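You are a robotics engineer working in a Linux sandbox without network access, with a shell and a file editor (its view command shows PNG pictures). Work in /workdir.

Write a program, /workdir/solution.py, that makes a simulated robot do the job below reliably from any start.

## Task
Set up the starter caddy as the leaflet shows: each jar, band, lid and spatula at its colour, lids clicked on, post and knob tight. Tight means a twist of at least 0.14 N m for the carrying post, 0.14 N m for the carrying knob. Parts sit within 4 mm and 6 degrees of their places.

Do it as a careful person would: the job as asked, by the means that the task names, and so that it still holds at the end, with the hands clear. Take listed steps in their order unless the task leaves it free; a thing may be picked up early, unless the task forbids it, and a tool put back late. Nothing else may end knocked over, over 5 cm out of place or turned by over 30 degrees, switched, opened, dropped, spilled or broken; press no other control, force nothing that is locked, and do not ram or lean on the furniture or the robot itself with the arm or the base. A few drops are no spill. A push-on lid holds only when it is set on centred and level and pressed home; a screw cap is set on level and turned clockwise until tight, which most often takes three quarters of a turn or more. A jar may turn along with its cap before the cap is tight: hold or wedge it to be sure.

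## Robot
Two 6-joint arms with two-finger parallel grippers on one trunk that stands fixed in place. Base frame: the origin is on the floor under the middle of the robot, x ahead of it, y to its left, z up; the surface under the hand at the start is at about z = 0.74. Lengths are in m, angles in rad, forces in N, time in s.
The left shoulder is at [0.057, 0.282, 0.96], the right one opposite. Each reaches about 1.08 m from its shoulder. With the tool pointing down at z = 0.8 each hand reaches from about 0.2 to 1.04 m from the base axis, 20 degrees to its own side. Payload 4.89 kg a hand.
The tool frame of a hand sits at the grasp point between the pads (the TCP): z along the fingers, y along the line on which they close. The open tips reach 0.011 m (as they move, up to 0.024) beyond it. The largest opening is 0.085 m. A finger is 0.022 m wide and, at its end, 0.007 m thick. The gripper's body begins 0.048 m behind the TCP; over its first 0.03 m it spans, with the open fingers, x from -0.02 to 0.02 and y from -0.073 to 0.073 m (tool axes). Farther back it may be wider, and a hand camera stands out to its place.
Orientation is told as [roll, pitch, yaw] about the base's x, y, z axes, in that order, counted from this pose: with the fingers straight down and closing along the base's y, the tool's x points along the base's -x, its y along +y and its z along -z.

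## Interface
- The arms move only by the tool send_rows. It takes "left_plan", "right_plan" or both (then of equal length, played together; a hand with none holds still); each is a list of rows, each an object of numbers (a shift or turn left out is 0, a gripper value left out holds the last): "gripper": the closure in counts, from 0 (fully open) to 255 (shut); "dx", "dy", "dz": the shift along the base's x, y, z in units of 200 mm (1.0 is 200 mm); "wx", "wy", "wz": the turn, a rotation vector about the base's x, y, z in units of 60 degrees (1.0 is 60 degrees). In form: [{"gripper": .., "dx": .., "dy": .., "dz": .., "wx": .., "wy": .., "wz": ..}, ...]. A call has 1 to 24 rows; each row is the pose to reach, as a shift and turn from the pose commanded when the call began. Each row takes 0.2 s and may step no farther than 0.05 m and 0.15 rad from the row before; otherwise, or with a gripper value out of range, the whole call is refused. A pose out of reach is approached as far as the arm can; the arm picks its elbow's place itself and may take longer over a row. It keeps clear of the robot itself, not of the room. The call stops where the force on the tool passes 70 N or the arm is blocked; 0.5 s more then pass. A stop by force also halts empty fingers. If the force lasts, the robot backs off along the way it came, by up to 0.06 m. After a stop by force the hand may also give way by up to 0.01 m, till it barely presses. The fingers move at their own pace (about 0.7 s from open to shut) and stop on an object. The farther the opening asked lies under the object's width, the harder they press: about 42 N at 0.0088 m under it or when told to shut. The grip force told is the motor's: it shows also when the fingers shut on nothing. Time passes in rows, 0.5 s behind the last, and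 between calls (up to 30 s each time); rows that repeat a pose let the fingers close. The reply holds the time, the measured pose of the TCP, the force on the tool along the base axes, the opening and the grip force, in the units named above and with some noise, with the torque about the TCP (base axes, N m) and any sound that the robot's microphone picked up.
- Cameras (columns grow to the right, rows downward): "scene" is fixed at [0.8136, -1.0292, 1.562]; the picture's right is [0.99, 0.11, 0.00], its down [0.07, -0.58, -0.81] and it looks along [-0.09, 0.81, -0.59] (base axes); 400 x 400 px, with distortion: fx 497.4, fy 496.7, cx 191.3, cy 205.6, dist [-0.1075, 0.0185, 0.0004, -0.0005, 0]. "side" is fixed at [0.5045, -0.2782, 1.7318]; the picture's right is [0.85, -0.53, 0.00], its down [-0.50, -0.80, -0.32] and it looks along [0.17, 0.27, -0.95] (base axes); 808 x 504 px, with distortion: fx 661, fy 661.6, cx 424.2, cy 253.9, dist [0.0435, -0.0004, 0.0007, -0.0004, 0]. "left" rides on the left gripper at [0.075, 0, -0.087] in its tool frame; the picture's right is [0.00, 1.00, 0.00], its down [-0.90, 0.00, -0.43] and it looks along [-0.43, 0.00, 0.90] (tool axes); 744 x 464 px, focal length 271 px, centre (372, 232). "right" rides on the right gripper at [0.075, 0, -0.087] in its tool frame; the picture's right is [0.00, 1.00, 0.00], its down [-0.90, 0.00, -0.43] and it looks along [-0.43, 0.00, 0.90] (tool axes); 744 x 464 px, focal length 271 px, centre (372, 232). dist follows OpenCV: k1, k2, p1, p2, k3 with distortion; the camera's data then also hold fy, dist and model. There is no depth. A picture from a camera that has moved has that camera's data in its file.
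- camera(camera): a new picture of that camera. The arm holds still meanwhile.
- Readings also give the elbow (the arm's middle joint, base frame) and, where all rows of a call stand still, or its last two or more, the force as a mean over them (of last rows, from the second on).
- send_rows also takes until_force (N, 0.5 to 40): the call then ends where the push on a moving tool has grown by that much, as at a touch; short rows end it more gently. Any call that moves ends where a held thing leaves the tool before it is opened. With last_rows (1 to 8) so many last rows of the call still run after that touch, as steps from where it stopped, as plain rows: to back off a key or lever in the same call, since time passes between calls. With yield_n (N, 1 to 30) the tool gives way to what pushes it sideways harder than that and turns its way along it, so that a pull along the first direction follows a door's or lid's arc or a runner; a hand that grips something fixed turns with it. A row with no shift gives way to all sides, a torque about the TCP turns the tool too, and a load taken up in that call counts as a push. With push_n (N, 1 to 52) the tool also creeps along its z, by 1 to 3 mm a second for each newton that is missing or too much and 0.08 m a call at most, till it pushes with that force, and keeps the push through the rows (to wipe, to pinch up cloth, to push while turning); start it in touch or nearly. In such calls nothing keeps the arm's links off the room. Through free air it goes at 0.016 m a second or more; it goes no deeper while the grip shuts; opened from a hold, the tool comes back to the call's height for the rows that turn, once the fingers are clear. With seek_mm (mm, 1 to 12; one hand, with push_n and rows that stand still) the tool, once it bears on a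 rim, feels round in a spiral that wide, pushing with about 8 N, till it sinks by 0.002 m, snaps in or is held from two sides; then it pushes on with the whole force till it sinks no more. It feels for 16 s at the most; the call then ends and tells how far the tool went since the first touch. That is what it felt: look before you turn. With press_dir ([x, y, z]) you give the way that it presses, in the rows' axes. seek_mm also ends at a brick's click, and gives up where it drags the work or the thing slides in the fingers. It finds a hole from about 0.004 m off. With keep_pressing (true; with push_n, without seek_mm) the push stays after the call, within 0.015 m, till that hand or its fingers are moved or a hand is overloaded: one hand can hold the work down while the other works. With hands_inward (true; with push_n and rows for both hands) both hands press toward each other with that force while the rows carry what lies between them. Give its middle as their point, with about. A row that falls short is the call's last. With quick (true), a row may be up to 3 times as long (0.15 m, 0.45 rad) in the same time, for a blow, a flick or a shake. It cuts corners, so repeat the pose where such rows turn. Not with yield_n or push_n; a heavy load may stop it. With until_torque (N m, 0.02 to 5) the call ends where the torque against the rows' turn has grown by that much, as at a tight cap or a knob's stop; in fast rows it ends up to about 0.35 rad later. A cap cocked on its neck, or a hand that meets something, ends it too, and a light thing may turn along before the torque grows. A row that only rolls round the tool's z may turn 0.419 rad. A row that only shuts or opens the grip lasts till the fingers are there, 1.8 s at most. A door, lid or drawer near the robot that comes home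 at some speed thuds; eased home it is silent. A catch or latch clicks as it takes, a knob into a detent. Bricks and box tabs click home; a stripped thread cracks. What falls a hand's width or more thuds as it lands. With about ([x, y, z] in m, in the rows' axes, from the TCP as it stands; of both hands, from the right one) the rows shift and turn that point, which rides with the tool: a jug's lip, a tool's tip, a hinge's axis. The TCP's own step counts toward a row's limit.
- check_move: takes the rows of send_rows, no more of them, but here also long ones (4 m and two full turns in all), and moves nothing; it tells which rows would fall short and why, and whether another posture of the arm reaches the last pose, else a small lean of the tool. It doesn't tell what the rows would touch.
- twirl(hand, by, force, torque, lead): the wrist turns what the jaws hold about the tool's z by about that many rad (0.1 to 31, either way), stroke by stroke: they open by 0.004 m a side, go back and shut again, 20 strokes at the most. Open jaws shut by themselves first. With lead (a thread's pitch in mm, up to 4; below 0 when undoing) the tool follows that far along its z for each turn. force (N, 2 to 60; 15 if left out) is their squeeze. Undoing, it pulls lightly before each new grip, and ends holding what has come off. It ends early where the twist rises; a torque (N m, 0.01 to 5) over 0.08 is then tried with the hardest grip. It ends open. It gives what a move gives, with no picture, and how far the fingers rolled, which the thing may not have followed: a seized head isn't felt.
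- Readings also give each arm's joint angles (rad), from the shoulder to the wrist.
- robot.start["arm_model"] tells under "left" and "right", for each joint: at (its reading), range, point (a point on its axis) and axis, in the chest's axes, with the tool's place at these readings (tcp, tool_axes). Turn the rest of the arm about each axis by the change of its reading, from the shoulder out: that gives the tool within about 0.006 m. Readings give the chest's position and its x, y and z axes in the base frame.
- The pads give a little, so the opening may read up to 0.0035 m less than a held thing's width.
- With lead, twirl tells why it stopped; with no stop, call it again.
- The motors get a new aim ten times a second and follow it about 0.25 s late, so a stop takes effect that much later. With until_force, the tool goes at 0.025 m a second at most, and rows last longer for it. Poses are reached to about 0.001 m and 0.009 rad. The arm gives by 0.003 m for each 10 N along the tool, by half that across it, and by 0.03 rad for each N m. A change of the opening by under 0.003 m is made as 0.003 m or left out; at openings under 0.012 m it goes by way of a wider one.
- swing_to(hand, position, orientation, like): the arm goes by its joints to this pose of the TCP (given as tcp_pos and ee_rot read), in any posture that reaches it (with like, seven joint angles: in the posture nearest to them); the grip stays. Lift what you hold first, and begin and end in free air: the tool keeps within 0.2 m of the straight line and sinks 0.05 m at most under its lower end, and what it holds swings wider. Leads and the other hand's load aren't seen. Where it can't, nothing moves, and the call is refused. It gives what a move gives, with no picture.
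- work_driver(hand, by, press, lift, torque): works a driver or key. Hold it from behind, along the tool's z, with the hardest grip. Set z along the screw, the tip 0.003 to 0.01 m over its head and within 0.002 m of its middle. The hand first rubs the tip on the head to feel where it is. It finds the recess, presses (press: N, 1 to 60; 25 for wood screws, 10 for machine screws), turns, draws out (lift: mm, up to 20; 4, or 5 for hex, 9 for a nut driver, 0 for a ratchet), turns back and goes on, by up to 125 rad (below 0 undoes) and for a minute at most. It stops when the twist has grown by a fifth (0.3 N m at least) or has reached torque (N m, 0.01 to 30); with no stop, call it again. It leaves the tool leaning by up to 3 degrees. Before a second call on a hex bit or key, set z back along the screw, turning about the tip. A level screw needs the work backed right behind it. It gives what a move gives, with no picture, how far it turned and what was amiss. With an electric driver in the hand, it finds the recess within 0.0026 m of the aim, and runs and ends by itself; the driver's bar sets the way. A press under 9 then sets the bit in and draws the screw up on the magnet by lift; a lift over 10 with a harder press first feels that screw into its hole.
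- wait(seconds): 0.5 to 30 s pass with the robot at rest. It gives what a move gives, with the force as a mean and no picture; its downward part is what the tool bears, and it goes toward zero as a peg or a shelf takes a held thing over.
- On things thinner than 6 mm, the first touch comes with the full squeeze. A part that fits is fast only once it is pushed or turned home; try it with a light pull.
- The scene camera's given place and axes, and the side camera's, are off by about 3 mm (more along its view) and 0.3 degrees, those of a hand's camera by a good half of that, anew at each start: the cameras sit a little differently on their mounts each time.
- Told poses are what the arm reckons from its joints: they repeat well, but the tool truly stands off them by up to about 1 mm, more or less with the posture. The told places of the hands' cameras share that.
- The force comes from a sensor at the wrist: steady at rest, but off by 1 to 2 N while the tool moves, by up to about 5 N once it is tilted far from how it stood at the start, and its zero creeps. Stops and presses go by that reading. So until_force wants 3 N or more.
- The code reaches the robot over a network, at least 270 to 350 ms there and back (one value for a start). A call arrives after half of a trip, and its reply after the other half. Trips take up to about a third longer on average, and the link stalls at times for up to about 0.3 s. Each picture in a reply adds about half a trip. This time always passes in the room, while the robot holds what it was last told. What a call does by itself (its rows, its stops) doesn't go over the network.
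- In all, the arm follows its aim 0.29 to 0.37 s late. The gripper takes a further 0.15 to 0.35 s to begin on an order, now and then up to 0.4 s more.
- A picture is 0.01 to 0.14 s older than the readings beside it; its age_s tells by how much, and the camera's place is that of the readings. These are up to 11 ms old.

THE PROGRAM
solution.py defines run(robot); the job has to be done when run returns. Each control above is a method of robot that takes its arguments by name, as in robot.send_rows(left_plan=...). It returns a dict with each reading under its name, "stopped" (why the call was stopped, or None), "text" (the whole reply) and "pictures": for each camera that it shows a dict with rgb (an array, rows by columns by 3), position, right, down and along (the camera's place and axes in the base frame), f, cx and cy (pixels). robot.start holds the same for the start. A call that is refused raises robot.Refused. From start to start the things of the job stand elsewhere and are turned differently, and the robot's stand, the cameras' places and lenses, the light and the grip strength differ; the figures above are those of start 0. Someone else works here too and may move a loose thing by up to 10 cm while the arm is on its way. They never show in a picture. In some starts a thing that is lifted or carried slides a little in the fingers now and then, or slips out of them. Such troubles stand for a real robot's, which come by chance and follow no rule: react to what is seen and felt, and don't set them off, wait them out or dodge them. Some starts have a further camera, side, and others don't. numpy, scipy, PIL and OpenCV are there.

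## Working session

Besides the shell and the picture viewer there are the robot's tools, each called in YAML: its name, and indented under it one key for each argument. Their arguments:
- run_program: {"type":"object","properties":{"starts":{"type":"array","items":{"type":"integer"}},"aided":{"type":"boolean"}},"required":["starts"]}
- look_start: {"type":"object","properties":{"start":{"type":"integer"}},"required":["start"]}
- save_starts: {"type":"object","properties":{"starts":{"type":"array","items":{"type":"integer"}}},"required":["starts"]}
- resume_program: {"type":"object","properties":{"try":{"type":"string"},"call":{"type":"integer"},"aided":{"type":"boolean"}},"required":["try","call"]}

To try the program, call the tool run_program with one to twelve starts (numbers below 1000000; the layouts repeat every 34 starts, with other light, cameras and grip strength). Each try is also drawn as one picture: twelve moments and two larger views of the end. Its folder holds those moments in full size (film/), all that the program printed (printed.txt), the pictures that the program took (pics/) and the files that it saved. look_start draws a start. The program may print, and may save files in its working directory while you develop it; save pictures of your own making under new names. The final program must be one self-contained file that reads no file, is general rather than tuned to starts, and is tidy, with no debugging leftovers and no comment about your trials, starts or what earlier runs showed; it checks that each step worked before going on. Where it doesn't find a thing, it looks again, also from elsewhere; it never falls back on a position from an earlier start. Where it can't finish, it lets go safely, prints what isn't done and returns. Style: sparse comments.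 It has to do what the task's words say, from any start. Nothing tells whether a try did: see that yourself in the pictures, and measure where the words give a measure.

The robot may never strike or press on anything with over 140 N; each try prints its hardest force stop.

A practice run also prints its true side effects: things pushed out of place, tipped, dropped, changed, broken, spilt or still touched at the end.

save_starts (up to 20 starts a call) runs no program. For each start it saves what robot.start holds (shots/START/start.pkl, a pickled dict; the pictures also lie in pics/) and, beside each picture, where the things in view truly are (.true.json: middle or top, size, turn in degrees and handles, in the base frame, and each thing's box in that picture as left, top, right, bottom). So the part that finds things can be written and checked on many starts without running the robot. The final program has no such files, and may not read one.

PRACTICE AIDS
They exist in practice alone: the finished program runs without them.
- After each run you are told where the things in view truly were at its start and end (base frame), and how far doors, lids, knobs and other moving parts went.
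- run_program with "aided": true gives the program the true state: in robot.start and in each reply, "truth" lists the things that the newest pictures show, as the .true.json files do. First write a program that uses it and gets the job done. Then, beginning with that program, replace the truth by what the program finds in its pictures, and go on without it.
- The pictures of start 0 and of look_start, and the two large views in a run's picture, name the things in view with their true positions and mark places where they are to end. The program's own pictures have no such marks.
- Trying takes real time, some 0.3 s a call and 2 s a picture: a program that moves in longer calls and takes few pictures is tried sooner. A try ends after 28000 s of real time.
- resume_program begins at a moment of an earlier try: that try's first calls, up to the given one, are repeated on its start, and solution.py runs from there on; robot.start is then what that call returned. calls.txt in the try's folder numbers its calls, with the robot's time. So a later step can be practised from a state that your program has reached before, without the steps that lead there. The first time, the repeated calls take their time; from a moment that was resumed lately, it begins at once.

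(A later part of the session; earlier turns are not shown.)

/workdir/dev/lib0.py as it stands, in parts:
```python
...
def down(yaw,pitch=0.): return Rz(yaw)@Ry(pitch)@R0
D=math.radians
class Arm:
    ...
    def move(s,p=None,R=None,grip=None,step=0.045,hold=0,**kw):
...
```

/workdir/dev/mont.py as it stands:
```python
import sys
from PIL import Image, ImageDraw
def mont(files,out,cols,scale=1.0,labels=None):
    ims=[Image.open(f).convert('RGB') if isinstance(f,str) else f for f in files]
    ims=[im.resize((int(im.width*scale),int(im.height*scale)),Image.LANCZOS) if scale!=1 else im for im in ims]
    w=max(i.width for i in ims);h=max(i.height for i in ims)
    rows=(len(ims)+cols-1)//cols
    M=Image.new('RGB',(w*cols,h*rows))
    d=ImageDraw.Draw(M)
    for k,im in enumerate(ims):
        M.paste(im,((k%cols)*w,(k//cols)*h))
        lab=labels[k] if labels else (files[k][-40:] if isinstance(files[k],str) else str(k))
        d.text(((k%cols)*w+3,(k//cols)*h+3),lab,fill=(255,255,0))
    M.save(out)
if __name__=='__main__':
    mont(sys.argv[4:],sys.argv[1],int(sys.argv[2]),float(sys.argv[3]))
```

View /tmp/a.png

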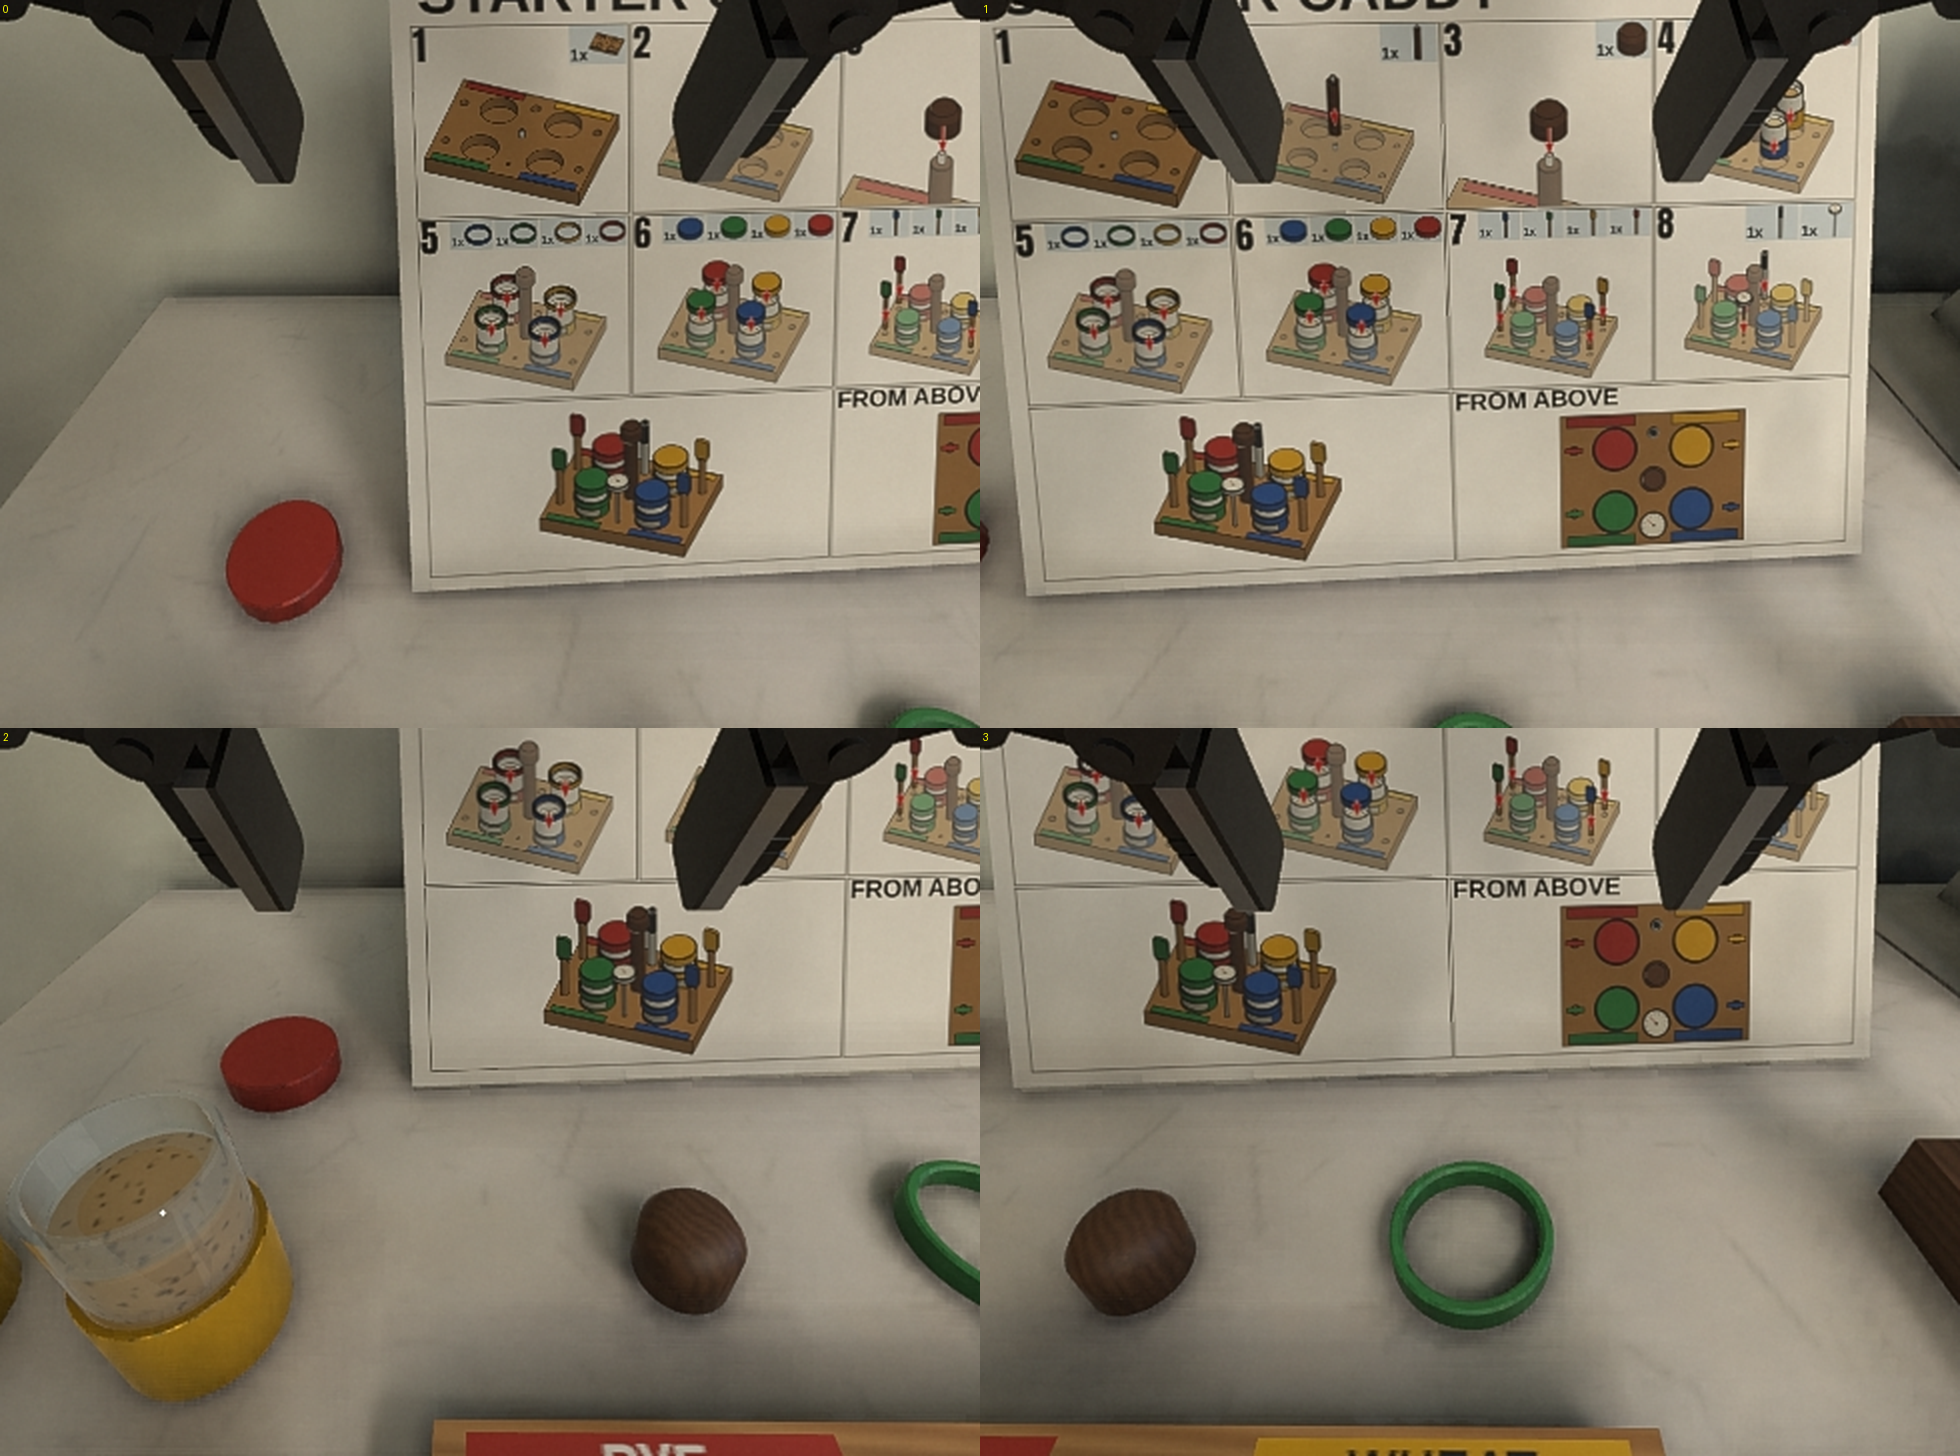

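View /tmp/b.png

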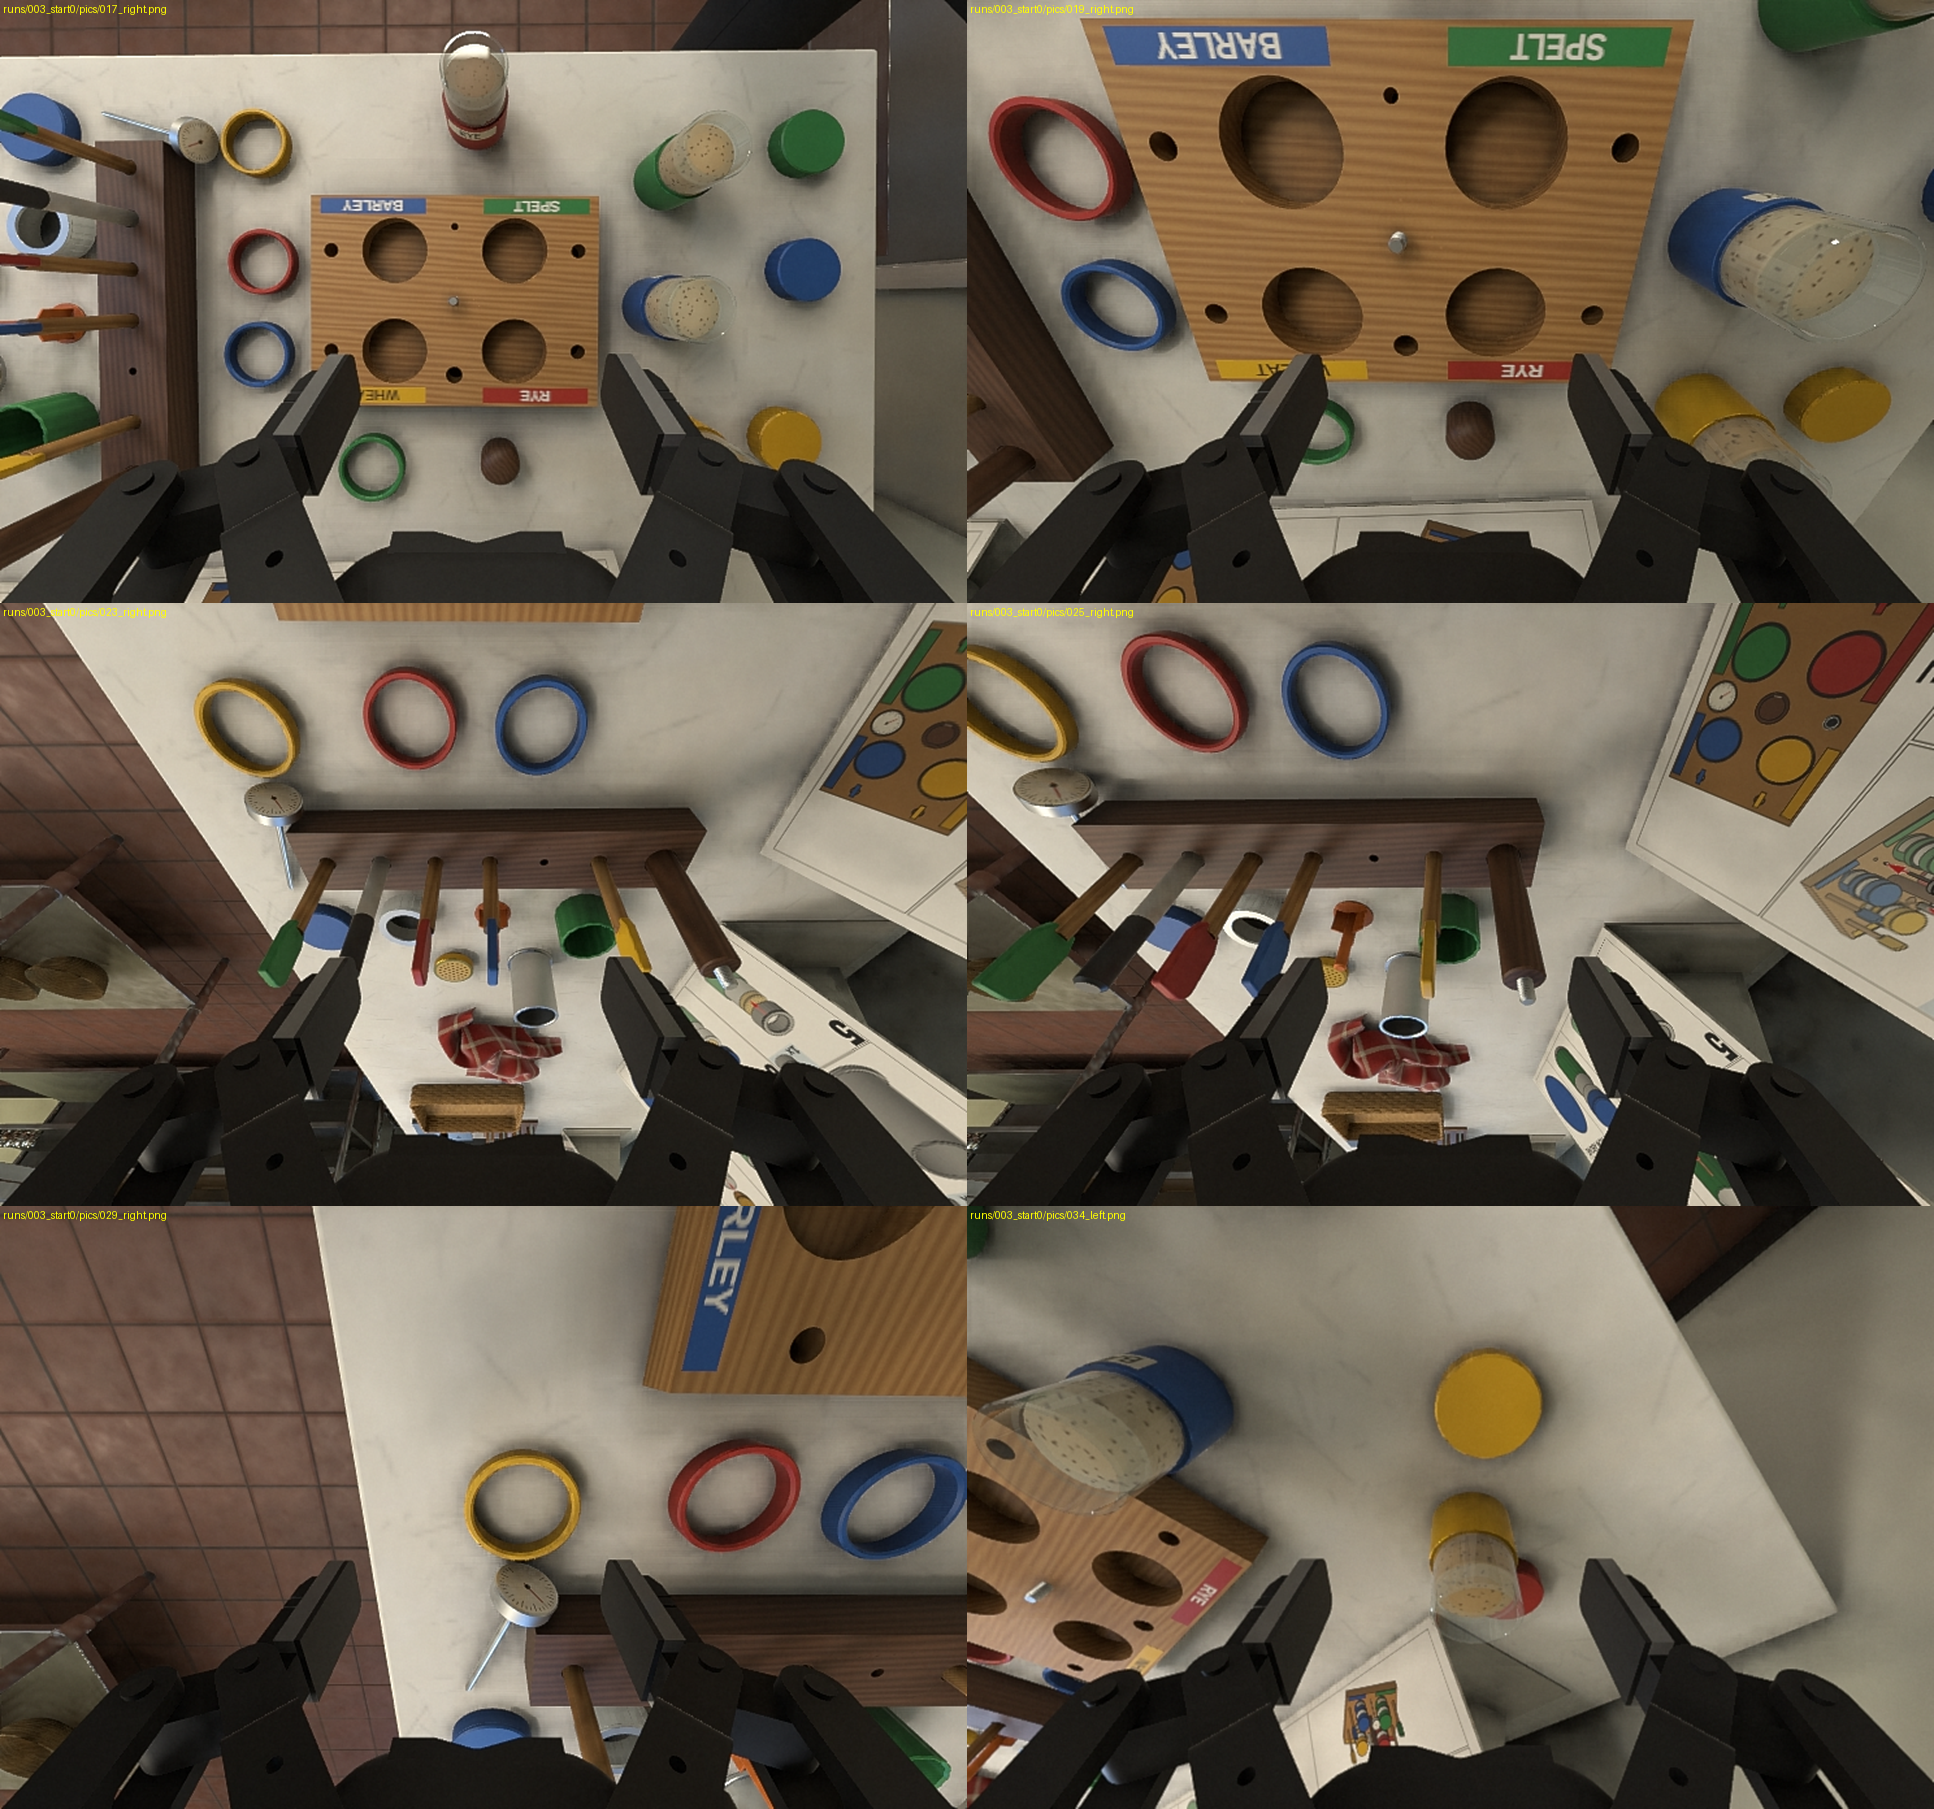

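```bash
cd /workdir; cat > dev/geo.py <<'EOF'
import json, numpy as np, cv2
from PIL import Image, ImageDraw
def load(path):
    d=json.load(open(path.replace('.png','.json')))
    for k in ('position','right','down','along'): d[k]=np.array(d[k],float)
    d['rgb']=np.array(Image.open(path).convert('RGB'))
    return d
def axes(c):
    M=np.array([c['right'],c['down'],c['along']]); u,_,v=np.linalg.svd(M); return u@v
def proj(c,P):
    q=(np.asarray(P,float)-c['position'])@axes(c).T
    x=q[...,0]/q[...,2]; y=q[...,1]/q[...,2]
    if 'dist' in c:
        k1,k2,p1,p2,k3=c['dist']; r=x*x+y*y; f=1+k1*r+k2*r*r+k3*r**3
        x,y=x*f+2*p1*x*y+p2*(r+2*x*x), y*f+p1*(r+2*y*y)+2*p2*x*y
    return np.stack([c['cx']+c['f']*x,c['cy']+c.get('fy',c['f'])*y],-1)
def ray(c,uv):
    uv=np.asarray(uv,float)
    if 'dist' in c:
        K=np.array([[c['f'],0,c['cx']],[0,c['fy'],c['cy']],[0,0,1]])
        xy=cv2.undistortPoints(uv.reshape(-1,1,2),K,np.array(c['dist'],float)).reshape(uv.shape)
    else: xy=(uv-[c['cx'],c['cy']])/c['f']
    d=np.concatenate([xy,np.ones(xy.shape[:-1]+(1,))],-1)@axes(c)
    return d/np.linalg.norm(d,axis=-1,keepdims=True)
def onz(c,uv,z):
    d=ray(c,uv); return c['position']+d*((z-c['position'][2])/d[...,2])[...,None]
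def tri(obs):
    A=np.zeros((3,3));b=np.zeros(3)
    for c,uv in obs:
        d=ray(c,uv); M=np.eye(3)-np.outer(d,d); A+=M; b+=M@c['position']
    return np.linalg.solve(A,b)
def plane(c,o,ex,ey,xr,yr,res):
    xs=np.arange(xr[0],xr[1]+1e-9,res); ys=np.arange(yr[1],yr[0]-1e-9,-res)
    P=np.array(o)+xs[None,:,None]*np.array(ex)+ys[:,None,None]*np.array(ey)
    uv=proj(c,P).astype(np.float32)-0.5
    return cv2.remap(c['rgb'],uv[...,0],uv[...,1],cv2.INTER_CUBIC)
def grid(im,xr,yr,res,step=0.01):
    im=Image.fromarray(im); d=ImageDraw.Draw(im,'RGBA')
    for x in np.arange(np.ceil(xr[0]/step)*step,xr[1],step):
        u=(x-xr[0])/res; d.line([(u,0),(u,im.height)],fill=(0,255,255,70)); d.text((u+1,1),f'{x*1000:.0f}',fill=(255,255,255))
    for y in np.arange(np.ceil(yr[0]/step)*step,yr[1],step):
        v=(yr[1]-y)/res; d.line([(0,v),(im.width,v)],fill=(0,255,255,70)); d.text((1,v),f'{y*1000:.0f}' if abs(y)<0.5 else f'{y:.3f}',fill=(255,255,255))
    return im
EOF
python3 -c "
import sys; sys.path.insert(0,'dev')
from geo import *
P='runs/003_start0/pics/'
c={k:load(P+k+'_right.png') for k in ['003','006','008','011','013','017','019','023','025']}
T=lambda p: np.round([0.7071*((p[0]-0.661)-(p[1]-0.011)),0.7071*((p[0]-0.661)+(p[1]-0.011)),p[2]],4)
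un=lambda x,y:(744-(130+x/2),464-(100+y/2))
print('BL',T(onz(c['006'],un(414,592),0.74)),T(tri([(c['006'],un(414,592)),(c['011'],un(413,1087-728))])))
print('BR',T(tri([(c['008'],un(1860-980,553)),(c['013'],un(1869-980,1057-728))])))
print('7',T(tri([(c['008'],un(1458-980,228)),(c['006'],un(848,227))])))
print('3',T(tri([(c['008'],un(1549-980,118)),(c['006'],un(942,118))])))
a=np.radians(-46); ex=[np.cos(a),np.sin(a),0]; ey=[-np.sin(a),np.cos(a),0]
for z in (0.764,0.766,0.768,0.77):
  print(z,[np.round(onz(c[k],uv,z),4) for k,uv in [('017',(454/1.3,226.5/1.3)),('019',((1390.5-967)/1.3,95.5/1.3))]])
xr=(-0.13,0.13);yr=(-0.1,0.1)
im=grid(plane(c['019'],[0.672,-0.012,0.768],ex,ey,xr,yr,0.0002),xr,yr,0.0002); im.save('/tmp/a.png')
"
```

```text
BL [-0.1149  0.2216  0.74  ] [-0.1148  0.2194  0.7449]
BR [0.3044 0.2388 0.7446]
7 [0.0962 0.3172 0.8943]
3 [0.1397 0.3449 0.9386]
0.764 [array([ 0.6286, -0.0571,  0.764 ]), array([ 0.6295, -0.0562,  0.764 ])]
0.766 [array([ 0.6288, -0.0567,  0.766 ]), array([ 0.6294, -0.0559,  0.766 ])]
0.768 [array([ 0.6289, -0.0563,  0.768 ]), array([ 0.6293, -0.0555,  0.768 ])]
0.77 [array([ 0.6291, -0.0559,  0.77  ]), array([ 0.6292, -0.0552,  0.77  ])]
```

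View /tmp/a.png

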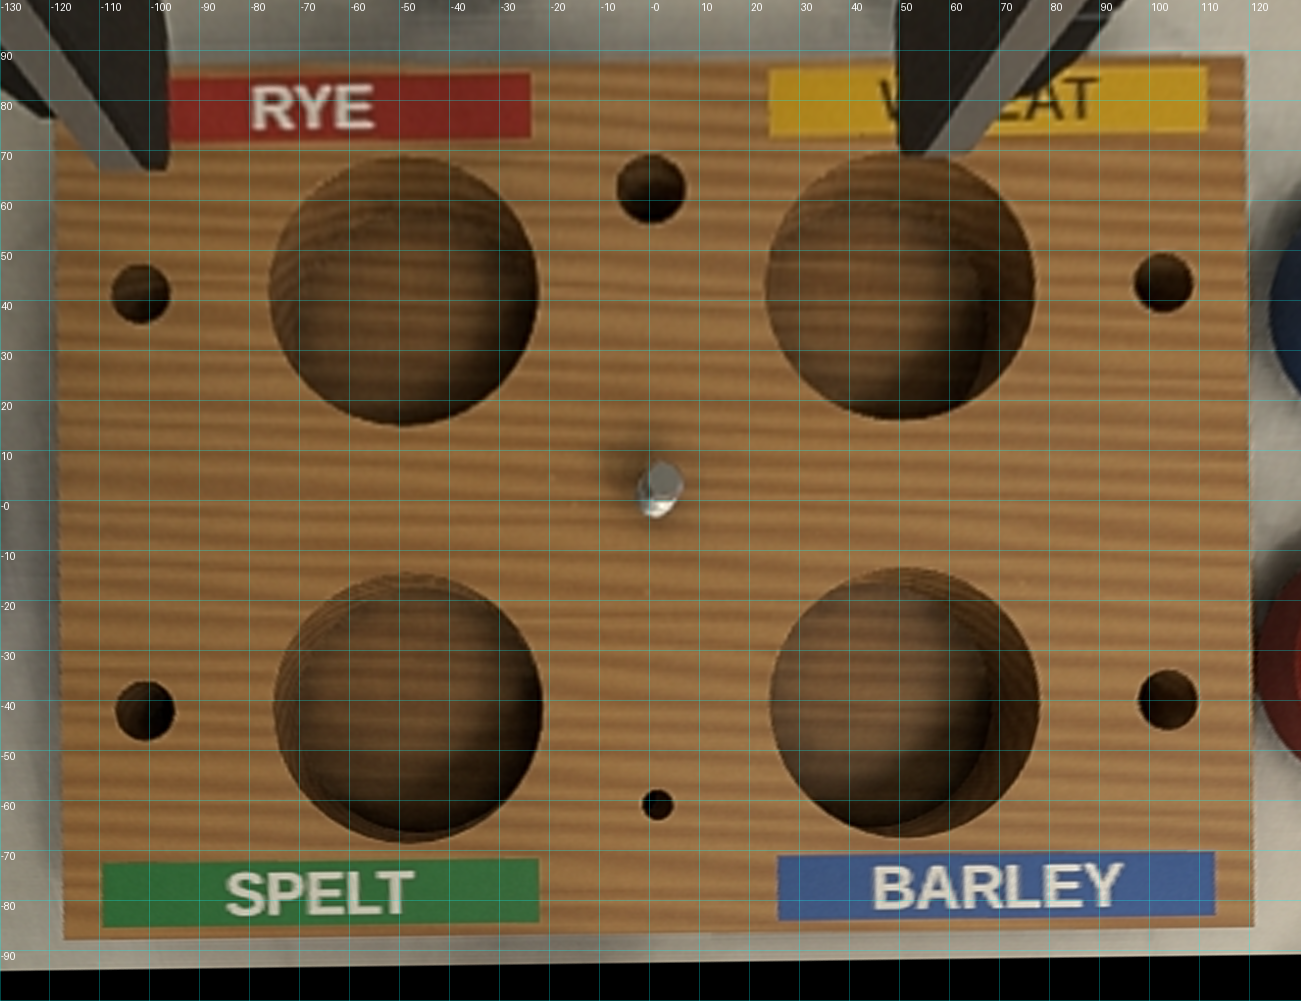

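```bash
cd /workdir; cat dev/lib0.py > solution.py; cat >> solution.py <<'EOF'
def run(robot):
    L=Arm(robot,'left'); Rr=Arm(robot,'right')
    r=L.move([0.40,0.5,1.1])
    T=lambda a,b,z: np.array([0.661+0.7071*(a+b),0.011+0.7071*(b-a),z])
    def leaf(a,s,off=0.03,pit=-50):
        b=0.2194+0.0463*(a+0.115)+0.5*s-0.866*off; z=0.745+0.866*s+0.5*off
        Rr.move(T(a,b,z),down(D(47),D(pit))); robot.camera(camera='right')
    Rr.move(T(0.1,0.1,1.05),down(D(47),D(-50)))
    for a,s in [(0.25,0.27),(0.14,0.27),(0.04,0.27),(-0.05,0.19),(0.04,0.19),(0.14,0.19),(0.24,0.19)]:
        leaf(a,s)
    leaf(0.2,0.12,0.035,-35); leaf(0.0,0.12,0.035,-35)
    Rr.move(T(0.1,0.1,1.05),down(D(47),D(-30)))
    Rr.move(T(0.1,-0.05,1.0),down(D(-45),D(-30)))
    for b,z in [(-0.12,0.93),(0.0,0.93),(0.1,0.93)]:
        Rr.move(T(0.22,b,z),down(D(-45),D(-50))); robot.camera(camera='right')
    Rr.move(T(0.0,-0.15,1.0),down(D(45),D(-50)))
    Rr.move(T(0.0,-0.22,0.86),down(D(45),D(-60))); robot.camera(camera='right')
    Rr.move(T(0.0,-0.25,0.86),down(D(45),D(-60)))
    Rr.move(T(-0.24,-0.2,0.86),down(D(45),D(-60))); robot.camera(camera='right')
    Rr.move(T(-0.24,-0.2,1.0),down(D(45),D(-30)))
EOF
```

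```text
(no output)
```

run_program:
  starts: [2]
  aided: true

```text
start 2: the program ran to its end; ended at 49 s after 35 calls; force stops 0; side effects: none; picture: runs/004_start2/film.png
truly, at the start (base frame, m): caddy base middle [0.677, 0.013, 0.76], turned -41.0 degrees; rye starter jar middle [0.417, 0.033, 0.779], turned -97.0 degrees; level band middle [0.6, -0.14, 0.746], turned -64.0 degrees; jar spatula middle [0.819, -0.252, 0.812], turned -41.0 degrees; wheat starter jar middle [0.658, 0.24, 0.779], turned 117.0 degrees; level band middle [0.662, -0.223, 0.746], turned 104.0 degrees; jar spatula middle [0.902, -0.158, 0.812], turned -41.0 degrees; spelt starter jar middle [0.45, 0.129, 0.779], turned -137.0 degrees; level band middle [0.897, 0.003, 0.746], turned -153.0 degrees; jar spatula middle [0.763, -0.315, 0.812], turned -41.0 degrees; barley starter jar middle [0.558, 0.185, 0.779], turned -7.0 degrees; level band middle [0.767, -0.165, 0.746], turned 160.0 degrees; jar spatula middle [0.847, -0.221, 0.812], turned -41.0 degrees; long thermometer middle [0.872, -0.189, 0.801], turned -41.0 degrees; marker pen middle [0.791, -0.284, 0.81], turned -41.0 degrees; jar lid middle [0.6, 0.347, 0.748], turned -65.0 degrees
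truly, at the end (base frame, m): caddy base middle [0.677, 0.013, 0.76], turned -41.0 degrees; rye starter jar middle [0.417, 0.033, 0.779], turned -97.0 degrees; level band middle [0.6, -0.14, 0.746], turned -64.0 degrees; jar spatula middle [0.819, -0.252, 0.812], turned -41.0 degrees; wheat starter jar middle [0.658, 0.24, 0.779], turned 117.0 degrees; level band middle [0.662, -0.223, 0.746], turned 104.0 degrees; jar spatula middle [0.902, -0.158, 0.812], turned -41.0 degrees; spelt starter jar middle [0.45, 0.129, 0.779], turned -137.0 degrees; level band middle [0.897, 0.003, 0.746], turned -153.0 degrees; barley starter jar middle [0.558, 0.185, 0.779], turned -7.0 degrees; level band middle [0.767, -0.165, 0.746], turned 160.0 degrees; jar spatula middle [0.847, -0.221, 0.812], turned -41.0 degrees; long thermometer middle [0.872, -0.189, 0.801], turned -41.0 degrees; marker pen middle [0.791, -0.284, 0.81], turned -41.0 degrees; jar lid middle [0.6, 0.347, 0.748], turned -65.0 degrees; jar lid middle [0.499, 0.248, 0.748], turned -45.0 degrees
```

```bash
cd /workdir; ls runs/004_start2/pics/*png; python3 -c "
from PIL import Image
import sys,glob
sys.path.insert(0,'dev')
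from mont import mont
fs=sorted(glob.glob('runs/004_start2/pics/*_right.png'))[1:]
ims=[Image.open(f).rotate(180).crop((200,120,560,464)) for f in fs[:9]]
mont(ims,'/tmp/a.png',3,1.8)
mont([Image.open(f).rotate(180) for f in fs[9:]],'/tmp/b.png',2,1.3)
"
```

```text
runs/004_start2/pics/000_left.png
runs/004_start2/pics/000_right.png
runs/004_start2/pics/000_scene.png
runs/004_start2/pics/000_side.png
runs/004_start2/pics/005_right.png
runs/004_start2/pics/007_right.png
runs/004_start2/pics/009_right.png
runs/004_start2/pics/012_right.png
runs/004_start2/pics/014_right.png
runs/004_start2/pics/016_right.png
runs/004_start2/pics/019_right.png
runs/004_start2/pics/021_right.png
runs/004_start2/pics/023_right.png
runs/004_start2/pics/029_right.png
runs/004_start2/pics/031_right.png
runs/004_start2/pics/033_right.png
runs/004_start2/pics/037_right.png
runs/004_start2/pics/041_right.png
```

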